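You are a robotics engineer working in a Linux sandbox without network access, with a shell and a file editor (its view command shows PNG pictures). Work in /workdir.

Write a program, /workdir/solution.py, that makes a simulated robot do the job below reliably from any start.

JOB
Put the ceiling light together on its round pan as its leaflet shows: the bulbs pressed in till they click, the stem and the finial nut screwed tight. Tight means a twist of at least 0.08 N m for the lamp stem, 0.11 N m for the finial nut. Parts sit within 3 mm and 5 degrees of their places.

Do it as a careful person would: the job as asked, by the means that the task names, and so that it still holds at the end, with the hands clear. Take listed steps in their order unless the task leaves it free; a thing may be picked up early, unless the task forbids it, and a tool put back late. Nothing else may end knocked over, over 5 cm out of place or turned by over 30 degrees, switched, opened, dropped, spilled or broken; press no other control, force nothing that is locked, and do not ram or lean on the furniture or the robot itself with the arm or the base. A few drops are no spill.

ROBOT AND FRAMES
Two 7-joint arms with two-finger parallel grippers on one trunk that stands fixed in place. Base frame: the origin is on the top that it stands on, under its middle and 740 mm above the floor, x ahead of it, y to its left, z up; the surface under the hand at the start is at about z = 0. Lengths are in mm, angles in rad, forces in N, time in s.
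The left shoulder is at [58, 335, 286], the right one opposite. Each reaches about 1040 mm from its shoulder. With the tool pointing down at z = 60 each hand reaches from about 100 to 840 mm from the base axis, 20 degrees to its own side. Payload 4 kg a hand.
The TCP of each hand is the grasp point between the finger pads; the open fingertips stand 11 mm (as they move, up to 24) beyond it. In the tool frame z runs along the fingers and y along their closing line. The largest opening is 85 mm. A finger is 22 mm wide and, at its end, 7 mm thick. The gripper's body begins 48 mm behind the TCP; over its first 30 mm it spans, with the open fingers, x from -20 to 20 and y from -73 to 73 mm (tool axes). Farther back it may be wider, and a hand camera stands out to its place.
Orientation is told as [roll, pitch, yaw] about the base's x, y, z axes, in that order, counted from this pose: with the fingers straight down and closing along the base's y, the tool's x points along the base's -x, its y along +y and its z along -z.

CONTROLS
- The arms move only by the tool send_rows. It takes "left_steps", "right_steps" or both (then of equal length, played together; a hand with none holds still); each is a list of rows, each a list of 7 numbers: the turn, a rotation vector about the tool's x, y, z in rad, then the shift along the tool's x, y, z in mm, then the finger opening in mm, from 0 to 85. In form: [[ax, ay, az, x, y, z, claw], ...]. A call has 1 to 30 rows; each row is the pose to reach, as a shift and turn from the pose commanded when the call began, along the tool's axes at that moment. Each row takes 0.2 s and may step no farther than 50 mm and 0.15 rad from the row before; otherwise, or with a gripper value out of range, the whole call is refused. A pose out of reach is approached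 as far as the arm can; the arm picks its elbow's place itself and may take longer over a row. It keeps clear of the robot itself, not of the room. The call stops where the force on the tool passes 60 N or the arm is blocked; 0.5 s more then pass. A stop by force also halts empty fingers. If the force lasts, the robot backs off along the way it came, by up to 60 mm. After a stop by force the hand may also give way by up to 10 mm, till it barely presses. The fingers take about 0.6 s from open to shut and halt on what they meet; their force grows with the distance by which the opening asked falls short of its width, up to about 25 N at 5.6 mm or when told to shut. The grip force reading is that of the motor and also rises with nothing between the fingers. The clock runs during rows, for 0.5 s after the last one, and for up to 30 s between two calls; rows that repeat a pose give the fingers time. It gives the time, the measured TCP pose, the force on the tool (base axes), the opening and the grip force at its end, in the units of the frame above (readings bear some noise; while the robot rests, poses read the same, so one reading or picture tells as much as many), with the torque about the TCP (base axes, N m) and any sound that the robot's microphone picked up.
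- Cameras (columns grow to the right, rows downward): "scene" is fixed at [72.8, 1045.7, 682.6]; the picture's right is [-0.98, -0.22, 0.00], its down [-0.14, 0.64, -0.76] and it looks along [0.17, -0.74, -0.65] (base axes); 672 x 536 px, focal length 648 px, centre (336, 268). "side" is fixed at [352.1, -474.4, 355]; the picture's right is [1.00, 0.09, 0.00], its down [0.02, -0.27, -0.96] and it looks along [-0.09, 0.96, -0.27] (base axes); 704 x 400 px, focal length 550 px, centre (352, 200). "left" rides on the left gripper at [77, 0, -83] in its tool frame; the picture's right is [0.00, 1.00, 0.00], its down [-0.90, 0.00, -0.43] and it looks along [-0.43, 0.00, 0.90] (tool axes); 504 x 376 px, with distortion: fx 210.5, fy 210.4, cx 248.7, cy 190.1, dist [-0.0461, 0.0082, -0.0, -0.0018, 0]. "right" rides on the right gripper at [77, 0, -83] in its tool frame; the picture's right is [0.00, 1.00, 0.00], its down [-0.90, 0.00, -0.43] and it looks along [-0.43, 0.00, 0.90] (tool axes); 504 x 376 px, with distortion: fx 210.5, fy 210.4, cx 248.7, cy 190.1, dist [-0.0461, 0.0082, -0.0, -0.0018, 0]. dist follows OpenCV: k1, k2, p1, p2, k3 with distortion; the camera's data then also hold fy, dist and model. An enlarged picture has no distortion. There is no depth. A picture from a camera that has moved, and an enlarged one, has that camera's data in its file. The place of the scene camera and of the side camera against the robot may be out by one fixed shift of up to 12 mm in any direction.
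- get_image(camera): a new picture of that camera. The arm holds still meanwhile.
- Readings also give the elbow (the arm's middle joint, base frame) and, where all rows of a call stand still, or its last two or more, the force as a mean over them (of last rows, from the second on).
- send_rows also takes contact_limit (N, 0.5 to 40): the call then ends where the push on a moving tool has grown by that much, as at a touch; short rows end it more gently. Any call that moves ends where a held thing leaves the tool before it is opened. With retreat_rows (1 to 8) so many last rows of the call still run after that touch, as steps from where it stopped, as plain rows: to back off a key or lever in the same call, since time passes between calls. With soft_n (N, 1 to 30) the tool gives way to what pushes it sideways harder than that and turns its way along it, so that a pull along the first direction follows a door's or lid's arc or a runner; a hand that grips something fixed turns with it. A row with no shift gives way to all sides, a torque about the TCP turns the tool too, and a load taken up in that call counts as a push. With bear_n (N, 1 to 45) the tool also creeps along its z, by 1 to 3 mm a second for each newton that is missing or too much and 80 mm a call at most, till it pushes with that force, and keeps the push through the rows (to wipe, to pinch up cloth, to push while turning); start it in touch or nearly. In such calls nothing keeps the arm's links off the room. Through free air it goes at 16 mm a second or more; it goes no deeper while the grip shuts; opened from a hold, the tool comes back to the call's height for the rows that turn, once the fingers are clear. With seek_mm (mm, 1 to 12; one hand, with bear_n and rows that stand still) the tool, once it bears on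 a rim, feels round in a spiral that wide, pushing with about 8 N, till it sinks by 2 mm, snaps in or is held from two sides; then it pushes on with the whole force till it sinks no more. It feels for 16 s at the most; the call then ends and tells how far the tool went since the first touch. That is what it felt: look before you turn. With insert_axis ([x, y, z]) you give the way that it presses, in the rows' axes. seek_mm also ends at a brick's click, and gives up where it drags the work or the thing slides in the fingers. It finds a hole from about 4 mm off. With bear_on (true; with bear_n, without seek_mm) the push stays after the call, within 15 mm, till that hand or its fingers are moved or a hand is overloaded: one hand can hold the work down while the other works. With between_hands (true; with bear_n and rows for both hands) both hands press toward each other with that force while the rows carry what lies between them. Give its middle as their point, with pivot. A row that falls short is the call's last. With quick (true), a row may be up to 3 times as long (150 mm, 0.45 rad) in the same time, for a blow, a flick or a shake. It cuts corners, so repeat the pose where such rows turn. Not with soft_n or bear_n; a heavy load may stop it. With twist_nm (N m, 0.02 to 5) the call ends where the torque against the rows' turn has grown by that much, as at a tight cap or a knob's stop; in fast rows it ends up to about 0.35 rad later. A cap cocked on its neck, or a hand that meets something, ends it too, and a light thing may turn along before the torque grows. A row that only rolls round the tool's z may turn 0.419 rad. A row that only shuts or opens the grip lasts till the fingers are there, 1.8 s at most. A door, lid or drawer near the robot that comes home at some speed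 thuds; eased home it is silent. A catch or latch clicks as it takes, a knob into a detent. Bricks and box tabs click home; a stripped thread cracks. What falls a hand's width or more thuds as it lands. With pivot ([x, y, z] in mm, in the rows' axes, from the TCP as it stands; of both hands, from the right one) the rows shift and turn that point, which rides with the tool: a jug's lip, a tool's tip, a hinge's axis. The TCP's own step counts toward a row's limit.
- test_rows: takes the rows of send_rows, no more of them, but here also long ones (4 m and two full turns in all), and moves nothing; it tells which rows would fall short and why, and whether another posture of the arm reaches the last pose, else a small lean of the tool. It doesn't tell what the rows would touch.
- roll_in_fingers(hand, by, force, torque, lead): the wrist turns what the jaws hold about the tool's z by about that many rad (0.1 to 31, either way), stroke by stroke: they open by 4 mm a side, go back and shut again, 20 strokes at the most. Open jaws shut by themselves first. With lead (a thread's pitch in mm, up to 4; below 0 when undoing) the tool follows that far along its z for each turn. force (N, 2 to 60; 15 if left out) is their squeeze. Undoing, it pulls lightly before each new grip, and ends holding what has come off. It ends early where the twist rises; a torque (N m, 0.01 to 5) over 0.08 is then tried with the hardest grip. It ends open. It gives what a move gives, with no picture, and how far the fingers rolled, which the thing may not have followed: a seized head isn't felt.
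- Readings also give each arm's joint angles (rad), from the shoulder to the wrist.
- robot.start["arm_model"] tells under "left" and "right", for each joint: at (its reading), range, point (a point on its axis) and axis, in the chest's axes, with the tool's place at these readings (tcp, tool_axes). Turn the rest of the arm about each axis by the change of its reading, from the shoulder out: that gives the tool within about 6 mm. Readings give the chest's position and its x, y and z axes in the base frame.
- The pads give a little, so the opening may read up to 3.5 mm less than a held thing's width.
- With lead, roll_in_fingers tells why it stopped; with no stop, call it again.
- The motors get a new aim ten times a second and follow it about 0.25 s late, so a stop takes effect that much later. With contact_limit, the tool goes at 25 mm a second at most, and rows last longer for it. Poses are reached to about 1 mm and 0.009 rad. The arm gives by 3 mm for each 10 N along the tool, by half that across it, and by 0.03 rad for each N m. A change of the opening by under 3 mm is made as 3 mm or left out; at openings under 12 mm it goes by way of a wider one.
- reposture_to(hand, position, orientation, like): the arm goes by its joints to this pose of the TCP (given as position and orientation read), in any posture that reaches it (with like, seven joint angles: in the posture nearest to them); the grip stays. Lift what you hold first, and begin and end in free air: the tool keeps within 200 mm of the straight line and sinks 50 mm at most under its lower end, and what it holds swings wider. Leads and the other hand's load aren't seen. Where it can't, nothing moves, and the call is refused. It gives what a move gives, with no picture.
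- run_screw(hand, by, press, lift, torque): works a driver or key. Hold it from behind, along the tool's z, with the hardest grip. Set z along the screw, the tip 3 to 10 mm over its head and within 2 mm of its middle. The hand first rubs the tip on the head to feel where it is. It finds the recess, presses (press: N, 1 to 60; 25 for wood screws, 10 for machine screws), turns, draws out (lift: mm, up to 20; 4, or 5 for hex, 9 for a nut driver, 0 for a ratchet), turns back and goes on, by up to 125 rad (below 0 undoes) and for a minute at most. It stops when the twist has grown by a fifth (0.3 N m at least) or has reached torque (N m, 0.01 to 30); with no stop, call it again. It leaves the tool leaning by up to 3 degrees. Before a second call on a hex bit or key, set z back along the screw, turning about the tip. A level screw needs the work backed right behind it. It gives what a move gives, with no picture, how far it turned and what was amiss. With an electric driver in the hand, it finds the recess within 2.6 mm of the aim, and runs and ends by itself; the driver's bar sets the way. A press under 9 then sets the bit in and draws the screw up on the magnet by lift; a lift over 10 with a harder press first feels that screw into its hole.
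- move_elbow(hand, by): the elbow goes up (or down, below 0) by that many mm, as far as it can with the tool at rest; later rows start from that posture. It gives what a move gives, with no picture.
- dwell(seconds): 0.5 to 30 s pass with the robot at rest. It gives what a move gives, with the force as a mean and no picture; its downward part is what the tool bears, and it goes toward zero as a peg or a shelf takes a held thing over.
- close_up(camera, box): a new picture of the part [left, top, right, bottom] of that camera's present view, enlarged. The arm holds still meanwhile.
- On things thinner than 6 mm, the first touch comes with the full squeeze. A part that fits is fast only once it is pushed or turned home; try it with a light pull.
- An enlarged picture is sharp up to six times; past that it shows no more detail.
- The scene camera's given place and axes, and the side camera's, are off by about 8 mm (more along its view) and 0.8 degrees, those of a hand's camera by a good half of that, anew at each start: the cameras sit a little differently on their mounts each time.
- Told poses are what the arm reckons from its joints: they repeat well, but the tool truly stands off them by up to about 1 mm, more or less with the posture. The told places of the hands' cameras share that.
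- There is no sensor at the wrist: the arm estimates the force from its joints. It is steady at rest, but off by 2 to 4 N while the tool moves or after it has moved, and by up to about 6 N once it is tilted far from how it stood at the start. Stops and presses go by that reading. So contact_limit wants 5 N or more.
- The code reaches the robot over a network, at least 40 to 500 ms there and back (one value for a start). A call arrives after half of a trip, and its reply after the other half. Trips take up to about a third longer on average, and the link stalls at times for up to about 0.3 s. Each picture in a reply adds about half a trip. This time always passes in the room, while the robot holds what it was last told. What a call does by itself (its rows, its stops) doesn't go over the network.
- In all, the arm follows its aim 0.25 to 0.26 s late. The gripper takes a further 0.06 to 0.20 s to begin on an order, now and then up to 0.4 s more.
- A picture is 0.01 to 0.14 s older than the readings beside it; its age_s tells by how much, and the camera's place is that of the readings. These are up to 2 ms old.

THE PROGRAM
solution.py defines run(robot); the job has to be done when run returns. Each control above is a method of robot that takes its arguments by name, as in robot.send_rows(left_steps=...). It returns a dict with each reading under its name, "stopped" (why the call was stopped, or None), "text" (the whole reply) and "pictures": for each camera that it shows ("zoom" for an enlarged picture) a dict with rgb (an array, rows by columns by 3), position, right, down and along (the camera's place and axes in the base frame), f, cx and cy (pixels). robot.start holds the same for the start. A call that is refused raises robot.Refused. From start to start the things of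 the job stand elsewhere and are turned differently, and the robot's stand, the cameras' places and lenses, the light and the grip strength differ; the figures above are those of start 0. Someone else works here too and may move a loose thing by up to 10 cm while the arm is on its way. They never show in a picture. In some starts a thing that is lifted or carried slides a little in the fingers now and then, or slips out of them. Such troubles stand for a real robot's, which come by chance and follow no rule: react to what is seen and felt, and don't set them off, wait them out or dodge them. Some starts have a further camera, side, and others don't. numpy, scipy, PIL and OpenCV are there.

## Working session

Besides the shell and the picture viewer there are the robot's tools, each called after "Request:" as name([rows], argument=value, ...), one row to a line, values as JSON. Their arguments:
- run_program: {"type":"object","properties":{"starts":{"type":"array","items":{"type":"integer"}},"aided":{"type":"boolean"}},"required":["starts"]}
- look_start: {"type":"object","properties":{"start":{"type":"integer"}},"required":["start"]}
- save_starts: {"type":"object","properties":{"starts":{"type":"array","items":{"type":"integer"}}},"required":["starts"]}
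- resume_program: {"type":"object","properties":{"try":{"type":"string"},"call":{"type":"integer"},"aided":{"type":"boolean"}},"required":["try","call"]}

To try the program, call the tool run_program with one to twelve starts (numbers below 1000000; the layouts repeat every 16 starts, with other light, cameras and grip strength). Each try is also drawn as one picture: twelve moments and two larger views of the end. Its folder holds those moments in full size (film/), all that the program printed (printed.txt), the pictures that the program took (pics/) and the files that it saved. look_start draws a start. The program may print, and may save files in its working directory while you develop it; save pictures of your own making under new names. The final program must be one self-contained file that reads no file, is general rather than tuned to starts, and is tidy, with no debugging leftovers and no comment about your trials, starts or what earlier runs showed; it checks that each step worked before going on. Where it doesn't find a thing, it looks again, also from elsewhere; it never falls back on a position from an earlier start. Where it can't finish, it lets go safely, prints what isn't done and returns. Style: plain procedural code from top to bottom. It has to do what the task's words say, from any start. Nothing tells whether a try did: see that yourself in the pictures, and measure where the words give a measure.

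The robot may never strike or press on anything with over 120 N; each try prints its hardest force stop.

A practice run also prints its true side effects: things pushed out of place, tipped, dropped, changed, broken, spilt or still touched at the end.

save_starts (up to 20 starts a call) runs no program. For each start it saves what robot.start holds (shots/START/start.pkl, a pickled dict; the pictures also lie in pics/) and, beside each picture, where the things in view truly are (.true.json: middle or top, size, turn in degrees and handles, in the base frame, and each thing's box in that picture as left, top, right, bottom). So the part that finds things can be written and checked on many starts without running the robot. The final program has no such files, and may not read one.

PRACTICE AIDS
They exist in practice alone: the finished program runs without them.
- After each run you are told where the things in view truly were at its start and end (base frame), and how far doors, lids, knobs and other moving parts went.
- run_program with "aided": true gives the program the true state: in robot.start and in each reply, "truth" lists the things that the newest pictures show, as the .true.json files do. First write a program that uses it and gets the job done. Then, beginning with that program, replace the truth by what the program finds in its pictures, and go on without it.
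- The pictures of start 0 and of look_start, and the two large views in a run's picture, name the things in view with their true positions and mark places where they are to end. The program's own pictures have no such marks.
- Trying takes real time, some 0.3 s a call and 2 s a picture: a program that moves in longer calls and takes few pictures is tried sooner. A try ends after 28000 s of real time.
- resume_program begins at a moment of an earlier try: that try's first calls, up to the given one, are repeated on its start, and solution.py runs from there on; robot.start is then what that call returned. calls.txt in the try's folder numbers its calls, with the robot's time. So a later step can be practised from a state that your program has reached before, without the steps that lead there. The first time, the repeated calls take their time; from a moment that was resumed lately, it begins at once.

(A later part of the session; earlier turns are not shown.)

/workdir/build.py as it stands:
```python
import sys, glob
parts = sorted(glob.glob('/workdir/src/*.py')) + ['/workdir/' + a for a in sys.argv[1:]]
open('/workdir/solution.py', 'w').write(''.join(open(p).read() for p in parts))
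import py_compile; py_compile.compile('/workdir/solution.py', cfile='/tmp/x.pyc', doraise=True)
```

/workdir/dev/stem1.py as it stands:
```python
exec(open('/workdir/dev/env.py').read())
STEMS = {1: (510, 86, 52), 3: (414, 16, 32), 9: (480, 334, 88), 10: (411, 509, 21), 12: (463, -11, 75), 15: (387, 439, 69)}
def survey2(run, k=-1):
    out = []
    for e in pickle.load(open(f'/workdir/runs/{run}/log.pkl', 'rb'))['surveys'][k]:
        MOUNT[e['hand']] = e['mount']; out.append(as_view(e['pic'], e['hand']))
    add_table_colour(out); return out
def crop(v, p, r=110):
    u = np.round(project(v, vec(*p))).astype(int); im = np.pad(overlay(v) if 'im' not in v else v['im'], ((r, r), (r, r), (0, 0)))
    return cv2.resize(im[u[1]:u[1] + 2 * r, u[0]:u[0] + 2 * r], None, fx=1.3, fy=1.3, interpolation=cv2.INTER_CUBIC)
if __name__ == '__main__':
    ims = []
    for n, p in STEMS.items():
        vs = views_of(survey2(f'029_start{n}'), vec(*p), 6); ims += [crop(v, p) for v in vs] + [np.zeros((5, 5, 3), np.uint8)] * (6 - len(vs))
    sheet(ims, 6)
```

View /workdir/view/a.png

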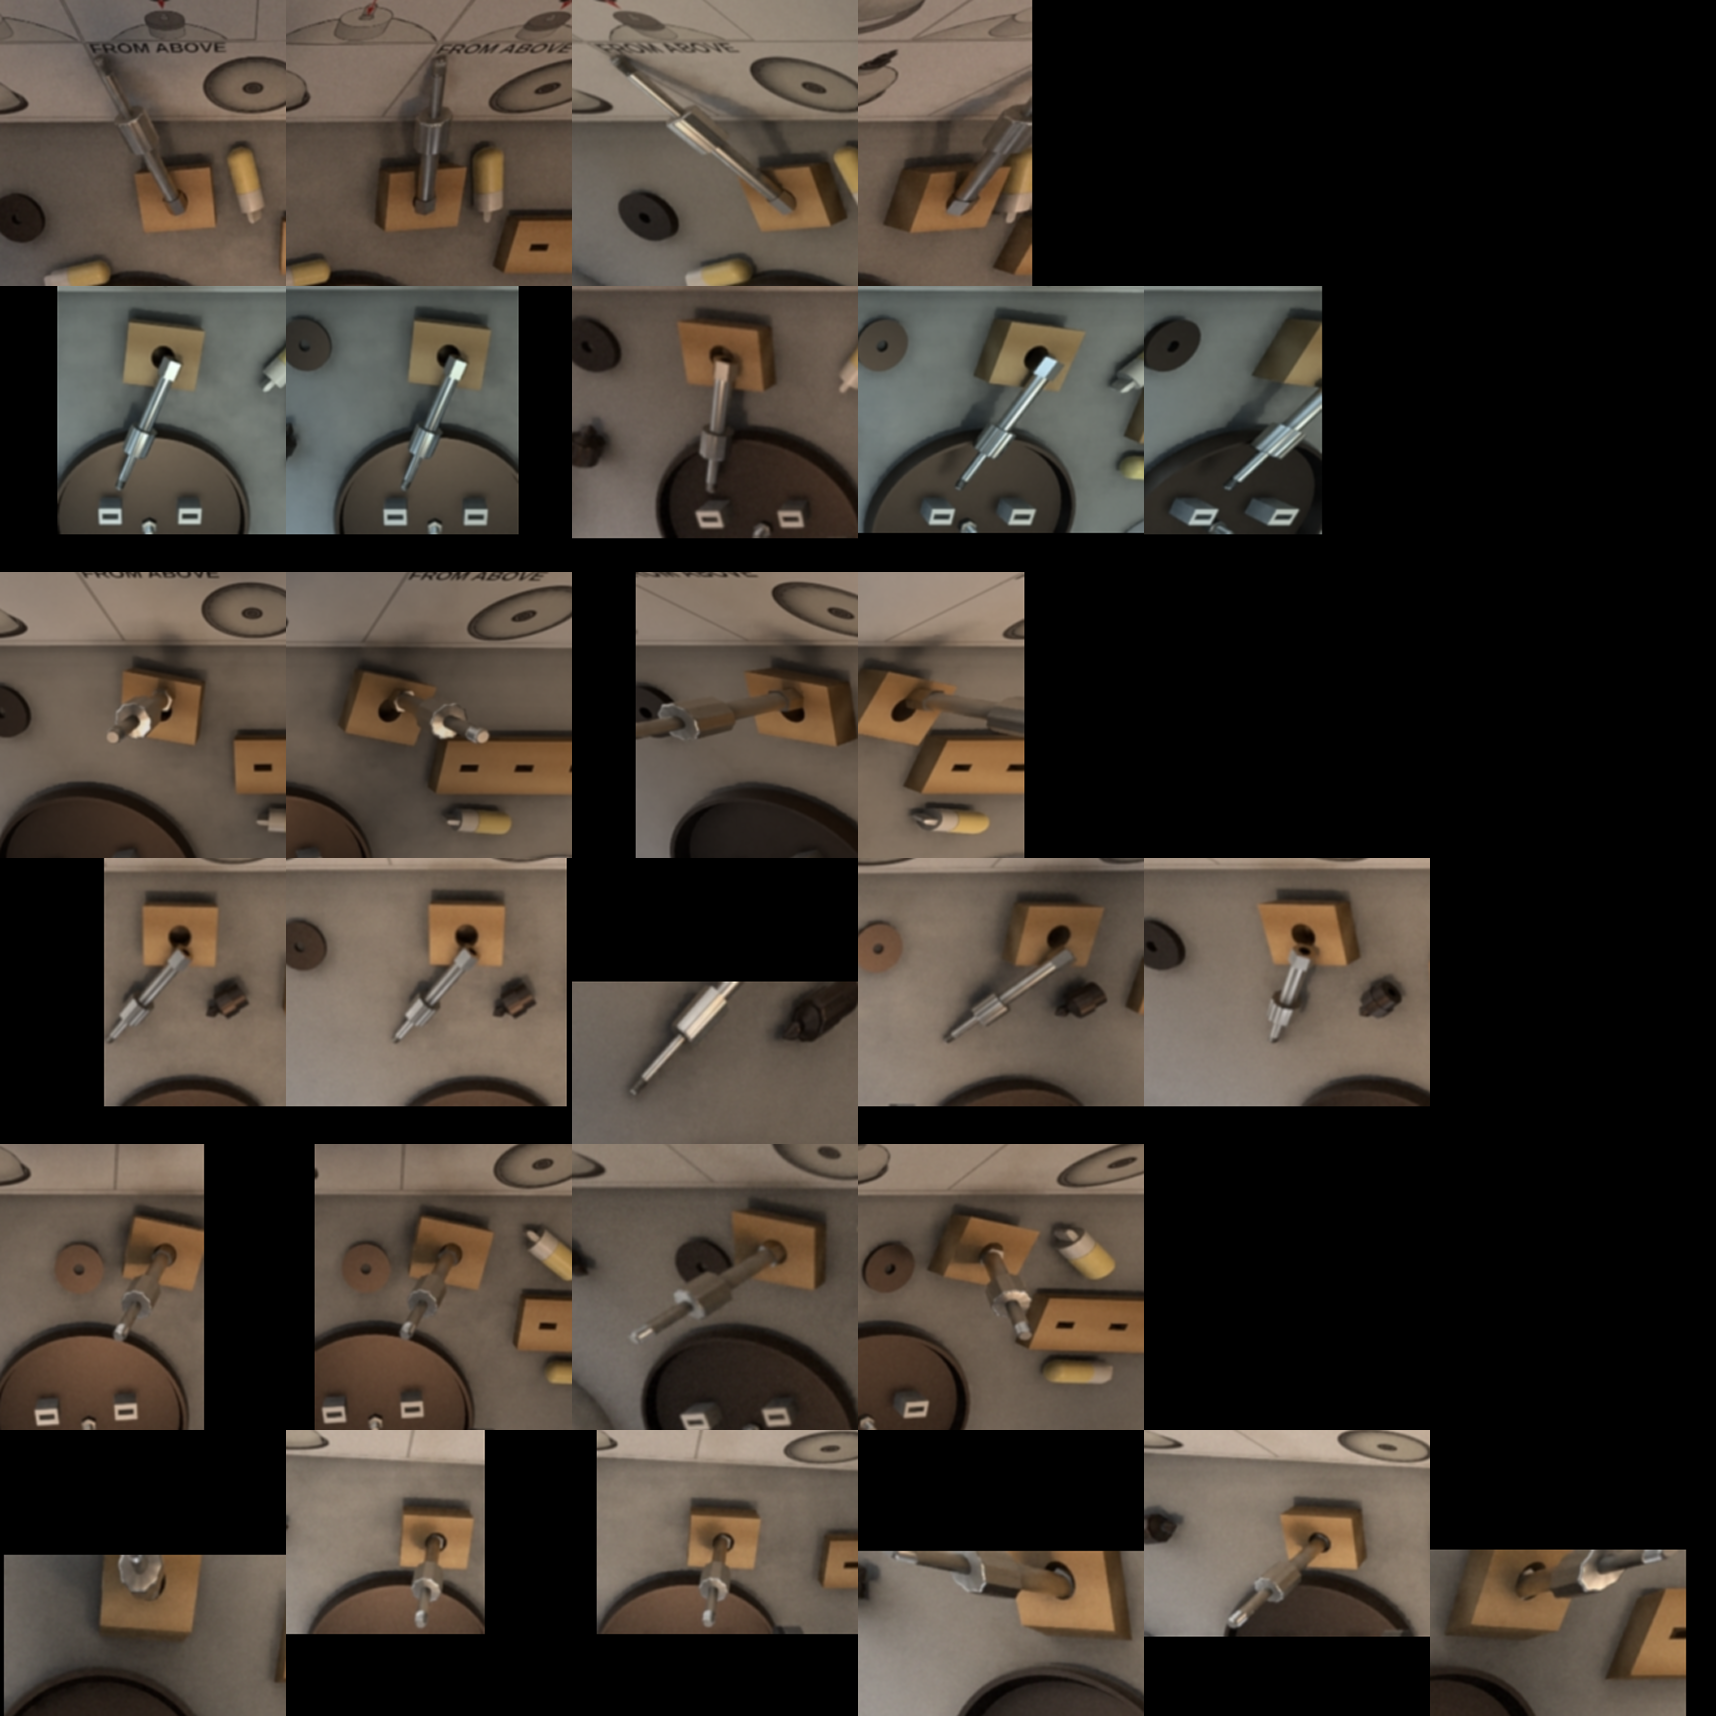

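```bash
cd /workdir; for f in runs/02[5678]*/log.txt; do case $f in *026_start37*) continue;; esac; grep -n "slipped out" $f | while IFS=: read n rest; do echo "== $f $rest"; sed -n "$((n-4)),$((n-1))p" $f | sed 's/ q3.*q7 [-0-9.]*//' | cut -c1-170; k=$(echo "$rest" | sed 's/.*the \([a-z]*\) slipped.*/\1/'); tail -n +$n $f | grep -m1 -A8 MAP | grep "^      $k" | tr -d '\n'; echo; done; done
```

```text
== runs/026_start32/log.txt !! TROUBLE in pick: the finial slipped out of the left hand
   #711 1355.0 send l [478.8, 306.8, 90.5] [0.0, 0.02, 1.67] w30.0 F[0.5, 0.6, 1.0]  
   #712 1360.0 send{'contact_limit': 6} l [479.0, 306.9, 25.8] [0.0, 0.02, 1.67] w30.0 F[0.9, -0.7, 0.6]  
   #713 1361.2 send l [478.9, 307.0, 25.9] [0.0, 0.02, 1.67] w22.8 F[1.3, -0.6, 0.9]  
   #714 1362.3 send l [478.7, 306.5, 71.0] [-0.0, 0.02, 1.67] w0.0 F[2.0, -0.3, 0.2] stopped in row 1 (left hand): the held thing left the tool; the commanded pose is now
      finial [490.4, 287.6, 13.2]
== runs/026_start39/log.txt !! TROUBLE in pick: the reflector slipped out of the left hand
   #95 158.2 send l [267.6, -174.7, 112.1] [0.0, 0.0, 2.24] w35.8 F[0.2, 0.1, -0.4]  
   #96 163.2 send{'contact_limit': 6} l [267.2, -175.3, 47.2] [0.0, 0.0, 2.24] w35.8 F[-0.1, -0.2, 0.0]  
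   #97 164.5 send l [267.3, -175.3, 47.6] [0.0, 0.0, 2.24] w28.5 F[0.1, 0.1, 0.8]  
   #98 165.3 send l [267.2, -175.3, 92.9] [0.0, 0.0, 2.24] w19.2 F[0.5, 0.6, -0.6]  
      reflector [266.0, -176.1, 20.4] 
== runs/027_start48/log.txt !! TROUBLE in pick: the stem slipped out of the left hand
   #406 791.2 send l [420.0, 374.9, 158.1] [0.0, -0.0, 3.14] w29.7 F[0.3, -2.1, 0.8]  
   #407 796.4 send{'contact_limit': 6} l [420.6, 374.7, 92.8] [0.0, -0.0, 3.14] w29.7 F[-0.4, -0.7, -0.1]  
   #408 798.0 send l [420.7, 374.7, 93.1] [0.0, -0.0, 3.14] w21.4 F[-0.4, -0.8, 0.5]  
   #409 799.4 send l [420.3, 374.8, 137.4] [0.0, -0.0, 3.14] w7.9 F[-0.1, -1.7, -1.2] stopped in row 1 (left hand): the held thing left the tool; the commanded pose is no
      stem [420.5, 374.6, 68.6] 
== runs/027_start48/log.txt !! TROUBLE in hover: the finial slipped out of the left hand
   #708 1628.0 send r [259.3, -701.0, 330.9] [0.0, -0.0, 2.24] w30.4 F[0.2, 2.9, 0.1]  
   #709 1629.0 send r [259.4, -700.5, 331.1] [0.0, 0.0, 2.24] w30.4 F[0.2, 3.0, 0.2]  
== fit_load ['left'] after call 709
   #710 1630.7 send l [357.8, 89.0, 256.9] [0.64, 0.11, 3.0] w0.0 F[-0.5, -1.1, -0.5] stopped in row 5 (left hand): the held thing left the tool; the commanded pose is no
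      finial [368.8, 10.9, 19.8]
== runs/028_start68/log.txt !! TROUBLE in hover: the dome slipped out of the left hand
   #367 980.3 send l [343.0, 776.4, 121.9] [-0.0, 0.01, -2.09] w37.7 F[-0.3, 1.4, 0.5]  
   #368 981.6 send l [342.0, 776.0, 166.5] [-0.0, 0.01, -2.09] w37.7 F[-0.6, 1.1, -2.2]  
== fit_load ['left'] after call 368
   #369 983.7 send l [344.0, 757.8, 294.3] [-0.0, 0.01, -2.09] w0.0 F[-0.1, 2.3, -0.3] stopped in row 4 (left hand): the held thing left the tool; the commanded pose is n
      dome [335.6, 760.6, 59.1] 
== runs/028_start69/log.txt !! TROUBLE in pick: the finial slipped out of the right hand
   #453 1087.4 send r [460.3, 20.0, 89.9] [-0.0, 0.0, -3.14] w30.4 F[2.4, -0.3, -0.6]  
   #454 1092.9 send{'contact_limit': 6} r [461.0, 19.7, 25.5] [-0.0, 0.0, -3.14] w30.4 F[-0.5, 0.4, 0.1]  
   #455 1094.7 send r [461.0, 19.6, 25.3] [-0.0, 0.0, -3.14] w22.8 F[-0.5, 0.6, 0.0]  
   #456 1096.7 send r [461.1, 19.9, 70.8] [-0.0, 0.0, -3.14] w0.0 F[-1.1, 1.5, 0.5] stopped in row 1 (right hand): the held thing left the tool; the commanded pose is now
      finial [445.1, 39.8, 12.5]
```

```bash
cd /workdir && ls && wc -l src/* && python3 build.py && wc -l solution.py
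```

```text
build.py
dev
exp
log.txt
old
pics
runs
shots
solution.py
src
start0
view
   37 src/a_head.py
  223 src/b_motion.py
  159 src/c_vision.py
   36 src/d_calib.py
  165 src/e_parts.py
  141 src/f_survey.py
  103 src/g_world.py
  132 src/h_plan.py
  384 src/i_steps.py
   90 src/j_run.py
 1470 total
1470 solution.py
```

```bash
cd /workdir && cat src/a_head.py src/b_motion.py src/c_vision.py
```

```text
"""Puts the ceiling light together: reflector, three bulbs, stem, dome shade, trim ring, finial nut."""
from contextlib import suppress

import cv2
import numpy as np
from scipy.optimize import least_squares
from scipy.spatial import cKDTree
from scipy.spatial.transform import Rotation

HANDS = ("left", "right")
OTHER = {"left": "right", "right": "left"}
SIDE = {"left": 1.0, "right": -1.0}
EX, EY, EZ = np.eye(3)
DOWN = np.diag([-1.0, 1.0, -1.0])
WRIST = 309.5       # from the wrist to the TCP
SPAN = (246, 727)   # from the shoulder to the wrist
PLAY = 7            # by how much the fingers are opened wider than a part
TIME_LIMIT = 6000   # seconds after which no new step is begun
CAMERA = np.array([[0, -0.9027, -0.4303, 77], [1, 0, 0, 0], [0, -0.4303, 0.9027, -83], [0, 0, 0, 1]])

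NOW = {}      # the newest readings
HEARD = []    # the sounds of each call
AIM = {}      # hand -> pose last commanded
CLAW = {}     # hand -> opening last commanded
MOUNT = {}    # hand -> its camera's measured pose in the tool frame
LENS = {}     # hand -> its camera's picture size, centre and focal length
LOAD = {}     # hand -> the part that it holds: kind, pose in the tool frame, width between the pads
LOOSE = []    # the parts that lie about, each with its kind and pose
FITTED = []   # the kinds of the parts that are on the pan, each with its pose in the pan's frame
MISSED = []   # the tool poses at which a part could not be taken or fitted
LEVEL = {}    # hand -> the pan's height as its camera sees it
ROOM = {}     # the pan's pose and whether it is lost, and the heights of all that is no part of the lamp


class Trouble(Exception):
    """A step went wrong."""


# ---------------------------------------------------------------- geometry

def vec(*values):
    return np.array(values, float)


def norm(v):
    return np.linalg.norm(v, axis=-1)


def dot(a, b):
    return (a * b).sum(-1)


def unit(v):
    return v / np.maximum(norm(v), 1e-9)[..., None]


def wrap(angle, period=2 * np.pi):
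    return (angle + period / 2) % period - period / 2


def heading(v):
    return np.arctan2(v[..., 1], v[..., 0])


def level(angle):
    return vec(np.cos(angle), np.sin(angle), 0)


def turn(rotvec):
    return Rotation.from_rotvec(rotvec).as_matrix()


def rotvec(matrix):
    return Rotation.from_matrix(matrix).as_rotvec()


def swing(a, b):
    """The shortest rotation vector that takes direction a to direction b."""
    axis = np.cross(a, b)
    return unit(axis) * np.arctan2(norm(axis), dot(a, b))[..., None]


def frame(origin, axes=np.eye(3)):
    pose = np.eye(4)
    pose[:3, :3], pose[:3, 3] = axes, origin
    return pose


def apply(pose, points):
    return points @ pose[:3, :3].T + pose[:3, 3]


def inverse(pose):
    return np.linalg.inv(pose)


def shifted(pose, shift):
    return frame(shift) @ pose


def backed(pose, distance):
    return shifted(pose, -distance * pose[:3, 2])


def at_height(pose, z):
    return shifted(pose, EZ * (z - pose[2, 3]))


def pointing_down(position, side, lean=0.0):
    """Tool pose with the camera on the given side (a heading); lean tips the wrist toward that side."""
    return frame(position, turn(EZ * (side + np.pi)) @ DOWN @ turn(-EY * lean))


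# ---------------------------------------------------------------- moving the arms

def shoulder(hand):
    return vec(60, 330 * SIDE[hand], 286)


def told(hand):
    axes = Rotation.from_euler("xyz", NOW[hand + "_orientation"]).as_matrix() @ DOWN
    return frame(NOW[hand + "_position"], axes)


def opening(hand):
    return NOW[hand + "_width"]


def force(hand):
    return vec(*NOW[hand + "_ft_force"])


def take_readings(reply):
    NOW.clear()
    NOW.update(reply)
    HEARD.append(str(reply.get("heard")))
    return reply


def wrist_of(hand, pose):
    return pose[..., :3, 3] - WRIST * pose[..., :3, 2] - shoulder(hand)


def lean_and_twist(hand, pose):
    """The tool's lean from plumb, and its turn from where the camera faces away from the shoulder."""
    lean = swing(-EZ, pose[..., :3, 2])
    side = heading(dot(turn(-lean), pose[..., None, :3, 0]))
    return lean, wrap(side - heading(pose[..., :3, 3] - shoulder(hand)))


def ease(hand, poses):
    """How far the arm is from its limits and from the parked other arm at each pose: 1 is ample, under 0 is out of reach."""
    wrist, (x, y, z) = wrist_of(hand, poses), poses[:, :3, :3].transpose(2, 0, 1)
    span, sideways = norm(wrist)[:, None], unit(np.cross(EZ, wrist))
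    rise = np.arccos(np.clip((421 ** 2 + span ** 2 - 314 ** 2) / (2 * 421 * span), -1, 1))
    forearm = unit(wrist - 421 * (np.cos(rise) * unit(wrist) + np.sin(rise) * np.cross(unit(wrist), sideways)))
    hinge = np.cross(forearm, z)
    swivel = np.arccos(np.clip(dot(unit(hinge), sideways), -1, 1))
    bend = np.arctan2(norm(hinge), dot(forearm, z))
    roll, twist = np.arctan2(dot(hinge, x), -dot(hinge, y)), lean_and_twist(hand, poses)[1]
    flat, other = wrist[:, :2], vec(88, -378 * SIDE[hand]) - shoulder(hand)[:2]
    gap = norm(flat * np.clip(flat @ other / dot(flat, flat), 0, 1)[:, None] - other)
    return np.min([(span[:, 0] - SPAN[0]) / 30, (SPAN[1] - span[:, 0]) / 30, (gap - 115) / 30,
                   (2.0 - swivel) / 0.6, (bend - 0.15) / 0.3, (1.95 - bend) / 0.3,
                   (2.9 - np.max(np.abs([roll, twist, roll - twist]), 0)) / 0.6], 0).clip(-1, 1)


def within_reach(hand, pose):
    """The pose, drawn in or pushed out at its height till the arm can take it."""
    wrist = wrist_of(hand, pose)
    flat, (least, most) = wrist * vec(1, 1, 0), np.sqrt(np.maximum(np.square(SPAN) - wrist[2] ** 2, 0))
    return shifted(pose, unit(flat) * (np.clip(norm(flat), least, most) - norm(flat)))


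def straight(a, b, step=45.0):
    """Poses from a to b, one row apart."""
    shift, spin = b[:3, 3] - a[:3, 3], rotvec(b[:3, :3] @ a[:3, :3].T)
    count = int(max(1, np.ceil(norm(shift) / step), np.ceil(norm(spin) / 0.14)))
    return [frame(a[:3, 3] + shift * k / count, turn(spin * k / count) @ a[:3, :3]) for k in range(1, count + 1)]


def across(hand, a, b):
    """Poses from a to b that keep off the robot's columns and turn the way the wrist can."""
    (lean_a, twist_a), (lean_b, twist_b) = lean_and_twist(hand, a), lean_and_twist(hand, b)
    count = int(2 + max(norm(b[:3, 3] - a[:3, 3]) / 40, (abs(twist_b - twist_a) + norm(lean_b - lean_a)) / 0.13))
    poses = []
    for s in np.arange(1, count + 1) / count:
        position = a[:3, 3] + s * (b[:3, 3] - a[:3, 3])
        for column in (shoulder(hand)[:2], np.zeros(2)):
            ends = [min(260, norm(end[:2, 3] - column)) for end in (a, b)]
            room = min(260, ends[0] + 400 * s, ends[1] + 400 * (1 - s))
            position[:2] = column + unit(position[:2] - column) * max(room, norm(position[:2] - column))
        side = heading(position - shoulder(hand)) + twist_a + s * (twist_b - twist_a)
        poses.append(frame(position, turn(lean_a + s * (lean_b - lean_a)) @ pointing_down(position, side)[:3, :3]))
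    return poses


def rows_for(hand, poses):
    steps = [inverse(AIM[hand]) @ pose for pose in poses]
    return [[*map(float, rotvec(step[:3, :3])), *map(float, step[:3, 3]), float(CLAW[hand])] for step in steps]


def play(robot, hand, poses, **options):
    """Runs the hand through the poses; returns why it stopped early, or None."""
    fine = [AIM[hand]]
    for pose in poses:
        fine += straight(fine[-1], pose, 49.0)
    for first in range(1, len(fine), 30):
        part = fine[first:first + 30]
        reply = take_readings(robot.send_rows(**{hand + "_steps": rows_for(hand, part)}, **options))
        short = next((key for key in reply if "out of reach" in key), None)
        off = inverse(part[-1]) @ told(hand)
        reached = not reply["stopped"] and norm(off[:3, 3]) < 3 and norm(rotvec(off[:3, :3])) < 0.02
        AIM[hand] = part[-1] if reached else told(hand)
        if hand in LOAD and opening(hand) < LOAD[hand]["width"] - 7:
            raise Trouble(f"the {LOAD.pop(hand)['kind']} slipped out of the {hand} hand")
        if reply["stopped"] or short:
            return reply["stopped"] or reply[short]
    return None


def move(robot, hand, *poses):
    """A move through free air."""
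    stopped = play(robot, hand, poses)
    if stopped:
        raise Trouble(f"the {hand} arm stopped on its way: {stopped}")


def way_to(hand, goal):
    """Poses on the straight way to the goal, each within the arm's reach."""
    return [within_reach(hand, pose) for pose in straight(AIM[hand], goal)]


def feel(robot, hand, goal, limit=6):
    """Goes slowly to the goal or to a touch; returns how far short it is."""
    play(robot, hand, straight(AIM[hand], goal, 3.0), contact_limit=limit)
    return norm(AIM[hand][:3, 3] - goal[:3, 3])


def set_claw(robot, hand, width):
    """Opens or shuts the fingers; a change too small for the gripper is made by way of another opening."""
    if 0.3 < abs(width - CLAW[hand]) < 3.5:
        set_claw(robot, hand, width + PLAY if width < 75 else width - PLAY)
    CLAW[hand] = width
    play(robot, hand, [AIM[hand]] * 2)
    return opening(hand)


def unwind(robot, hand, z):
    """If the upper arm has wound itself far round, rises well above z and turns it back to the middle of its range."""
    if abs(NOW[hand + "_joint angles"][2]) < 0.8:
        return
    play(robot, hand, way_to(hand, at_height(AIM[hand], max(z + 50, 300))))
    pose, joints = AIM[hand], NOW[hand + "_joint angles"]
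    like = [-SIDE[hand] * heading(pose[:3, 3] - shoulder(hand)), 0.2, 0, joints[3], 0, joints[5],
            -SIDE[hand] * lean_and_twist(hand, pose)[1]]
    angles = Rotation.from_matrix(pose[:3, :3] @ DOWN).as_euler("xyz")
    with suppress(robot.Refused):
        take_readings(robot.reposture_to(hand=hand, position=pose[:3, 3].tolist(), orientation=angles.tolist(),
                                         like=[float(angle) for angle in like]))

# ---------------------------------------------------------------- pictures

def project(view, points):
    seen = apply(inverse(view["camera"]), points)
    return view["centre"] + view["f"] * seen[..., :2] / np.maximum(seen[..., 2:], 1.0)


def sample(image, pixels):
    """The image's values at the pixels, 0 outside it."""
    flat = np.clip(pixels, -9, 9999).reshape(-1, 2).astype(np.float32)
    grid = np.resize(flat, (len(flat) // 1024 + 1, 1024, 2))
    values = cv2.remap(image, grid, None, cv2.INTER_LINEAR).reshape(-1, *image.shape[2:])
    return values[:len(flat)].reshape(pixels.shape[:-1] + image.shape[2:])


def inside(view, pixels, border=2):
    return ((pixels > border) & (pixels < vec(*view["colour"].shape[1::-1]) - 1 - border)).all(-1)


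def as_view(picture, hand):
    """A picture with its true camera pose, and the tool's pose as it was taken."""
    left, _, right = np.linalg.svd(np.array([picture["right"], picture["down"], picture["along"]]).T)
    tool = frame(picture["position"], left @ right) @ inverse(CAMERA)
    colour = cv2.GaussianBlur(picture["rgb"].astype(np.float32), (0, 0), 0.8)
    return {"hand": hand, "tool": tool, "camera": tool @ MOUNT.get(hand, CAMERA), "colour": colour,
            "f": picture["f"], "centre": vec(picture["cx"], picture["cy"]) - 0.5}


def picture_of(robot, hand, box):
    """An enlarged picture; it tells the tool's pose more exactly than the readings do."""
    view = as_view(robot.close_up(camera=hand, box=[float(edge) for edge in box])["pictures"]["zoom"], hand)
    AIM[hand] = view["tool"]
    return view


def look(robot, hand, point, span):
    """An enlarged picture that shows about span mm around the point."""
    seen = apply(inverse(told(hand) @ MOUNT[hand]), point)
    flat, size, f = seen[:2] / max(seen[2], 1), LENS[hand]["size"], LENS[hand]["f"]
    half = size / 2 * np.clip(f * span / max(seen[2], 1) / size[1], 1 / 6, 1)
    middle = np.clip(LENS[hand]["centre"] + f * flat * (1 - 0.04 * min(flat @ flat, 2)), half, size - half)
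    return picture_of(robot, hand, [*(middle - half), *(middle + half)])


# ---------------------------------------------------------------- fitting outlines to pictures
# An outline is an array of rows: a point on an edge, and the edge's direction there.

def line(a, b, count=6):
    s = (np.arange(count)[:, None] + 0.5) / count
    a, b = vec(*a), vec(*b)
    return np.hstack([a + s * (b - a), np.tile(unit(b - a), (count, 1))])


def circle(radius, z, count=36):
    a = np.arange(count) * 2 * np.pi / count
    zero = np.zeros(count)
    return np.column_stack([radius * np.cos(a), radius * np.sin(a), zero + z, -np.sin(a), np.cos(a), zero])


def rectangle(centre, length, width, count=5):
    corners = vec(*centre) + np.array([[1, 1, 0], [-1, 1, 0], [-1, -1, 0], [1, -1, 0]]) * vec(length, width, 0) / 2
    sides = zip(corners, np.roll(corners, -1, 0))
    return np.vstack([line(0.92 * a + 0.08 * b, 0.08 * a + 0.92 * b, count) for a, b in sides])


def placed(pose, outline):
    return np.hstack([apply(pose, outline[:, :3]), outline[:, 3:] @ pose[:3, :3].T])


def traced(view, outline):
    """The outline's pixels and the directions across it."""
    pixels = project(view, outline[..., :3])
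    along = unit(project(view, outline[..., :3] + 0.1 * outline[..., 3:]) - pixels)
    return pixels, along[..., ::-1] * vec(-1, 1)


def edge_directions(colour):
    """Per pixel, the edge's direction as a doubled angle; sharp edges count alike whatever their contrast."""
    gx, gy = (cv2.Sobel(np.sqrt(colour + 4), cv2.CV_32F, *order) / 4 for order in ((1, 0), (0, 1)))
    xx, yy, xy = (cv2.transform(product, np.full((1, 3), 1 / 3)) for product in (gx * gx, gy * gy, gx * gy))
    return np.dstack([xx - yy, 2 * xy]) / (xx + yy + 0.04)[..., None]


def edge_score(view, edges, outlines):
    """For each outline, the number of its points that agree with the picture's edges."""
    pixels, normal = traced(view, outlines)
    field = sample(edges, pixels)
    agreement = field[..., 0] * (normal[..., 0] ** 2 - normal[..., 1] ** 2) + field[..., 1] * 2 * normal.prod(-1)
    return np.minimum(agreement, 1.0).sum(-1)


def steps(limit, step):
    return np.arange(-limit, limit + step / 2, step)


def grid(*axes):
    return np.stack(np.meshgrid(*axes, indexing="ij"), -1).reshape(-1, len(axes))


def seen_outline(outline_of, pose, view):
    return placed(pose, outline_of(apply(inverse(pose), view["camera"][:3, 3])))


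def search_part(views, outline_of, poses, shifts, blur=2.0):
    """The best of the poses at the best of the shifts (on the base's axes), and its score."""
    parts = np.array_split(np.hstack([shifts, 0 * shifts])[:, None], len(shifts) // 1500 + 1)
    scores, visible = np.zeros((len(poses), len(shifts))), np.zeros((len(poses), 1))
    for view in views:
        edges = cv2.GaussianBlur(edge_directions(view["colour"]), (0, 0), blur) * max(1.0, 0.6 * blur)
        for k, pose in enumerate(poses):
            outline = seen_outline(outline_of, pose, view)
            outline = outline[inside(view, project(view, outline[:, :3]))]
            scores[k] += np.concatenate([edge_score(view, edges, outline + part) for part in parts])
            visible[k] += len(outline)
    scores /= np.maximum(visible, 30)
    which, where = np.unravel_index(scores.argmax(), scores.shape)
    return shifted(poses[which], shifts[where]), scores.max()


def nearest_edges(view, outline, reach):
    """For each point of the outline, the clearest edge within reach (pixels) across it."""
    pixels, normal = traced(view, outline)
    offsets = steps(reach + 1, 0.5)
    across_edge = pixels[:, None] + offsets[:, None] * normal[:, None]
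    along = (normal[:, ::-1] * vec(-1, 1))[:, None]
    profile = sum(sample(view["colour"], across_edge + k * along) for k in (-2, -1, 0, 1, 2)) / 5
    slope = norm(profile[:, 2:] - profile[:, :-2]) / np.sqrt(3)
    low, mid, high = slope[:, :-2], slope[:, 1:-1], slope[:, 2:]
    peaks = np.sqrt(mid) * (mid >= low) * (mid >= high) * np.exp(-0.5 * (offsets[2:-2] / reach) ** 2)
    at = np.arange(len(pixels)), peaks.argmax(1)
    offset = offsets[2:-2][at[1]] + 0.25 * (low[at] - high[at]) / np.minimum(low[at] - 2 * mid[at] + high[at], -1e-6)
    found = (peaks[at] > 0.9) & inside(view, across_edge[:, 0]) & inside(view, across_edge[:, -1])
    return pixels + offset[:, None] * normal, normal, found * np.minimum(1.0, mid[at] / 4)


def fit_part(views, outline_of, pose, about, shift, spin, reaches=(8, 5, 3, 2)):
    """The pose near the given one that lays the outline on the pictures' edges, and the share that then lies on one.
    Shift and spin tell how far it is likely to be off, on the axes of the frame `about`."""
    spread, best = np.maximum(vec(*shift, *spin), 1e-5), np.zeros(6)

    def motion(x):
        return about @ frame(x[:3], turn(x[3:])) @ inverse(about)

    for reach in reaches:
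        outlines = [seen_outline(outline_of, motion(best) @ pose, view) for view in views]
        edges = [nearest_edges(view, outline, reach) for view, outline in zip(views, outlines)]
        weight, undo = np.concatenate([edge[2] for edge in edges]), inverse(motion(best))

        def gaps(x):
            step = motion(x) @ undo
            return np.concatenate([((project(view, apply(step, outline[:, :3])) - pixels) * normal).sum(1)
                                   for view, outline, (pixels, normal, _) in zip(views, outlines, edges)])

        best = least_squares(lambda x: np.append(gaps(x) * weight, x / spread), best,
                             loss="cauchy", f_scale=reach / 4, x_scale=spread, max_nfev=12).x
    return motion(best) @ pose, np.mean((abs(gaps(best)) < 1.0) & (weight > 0.2))
```

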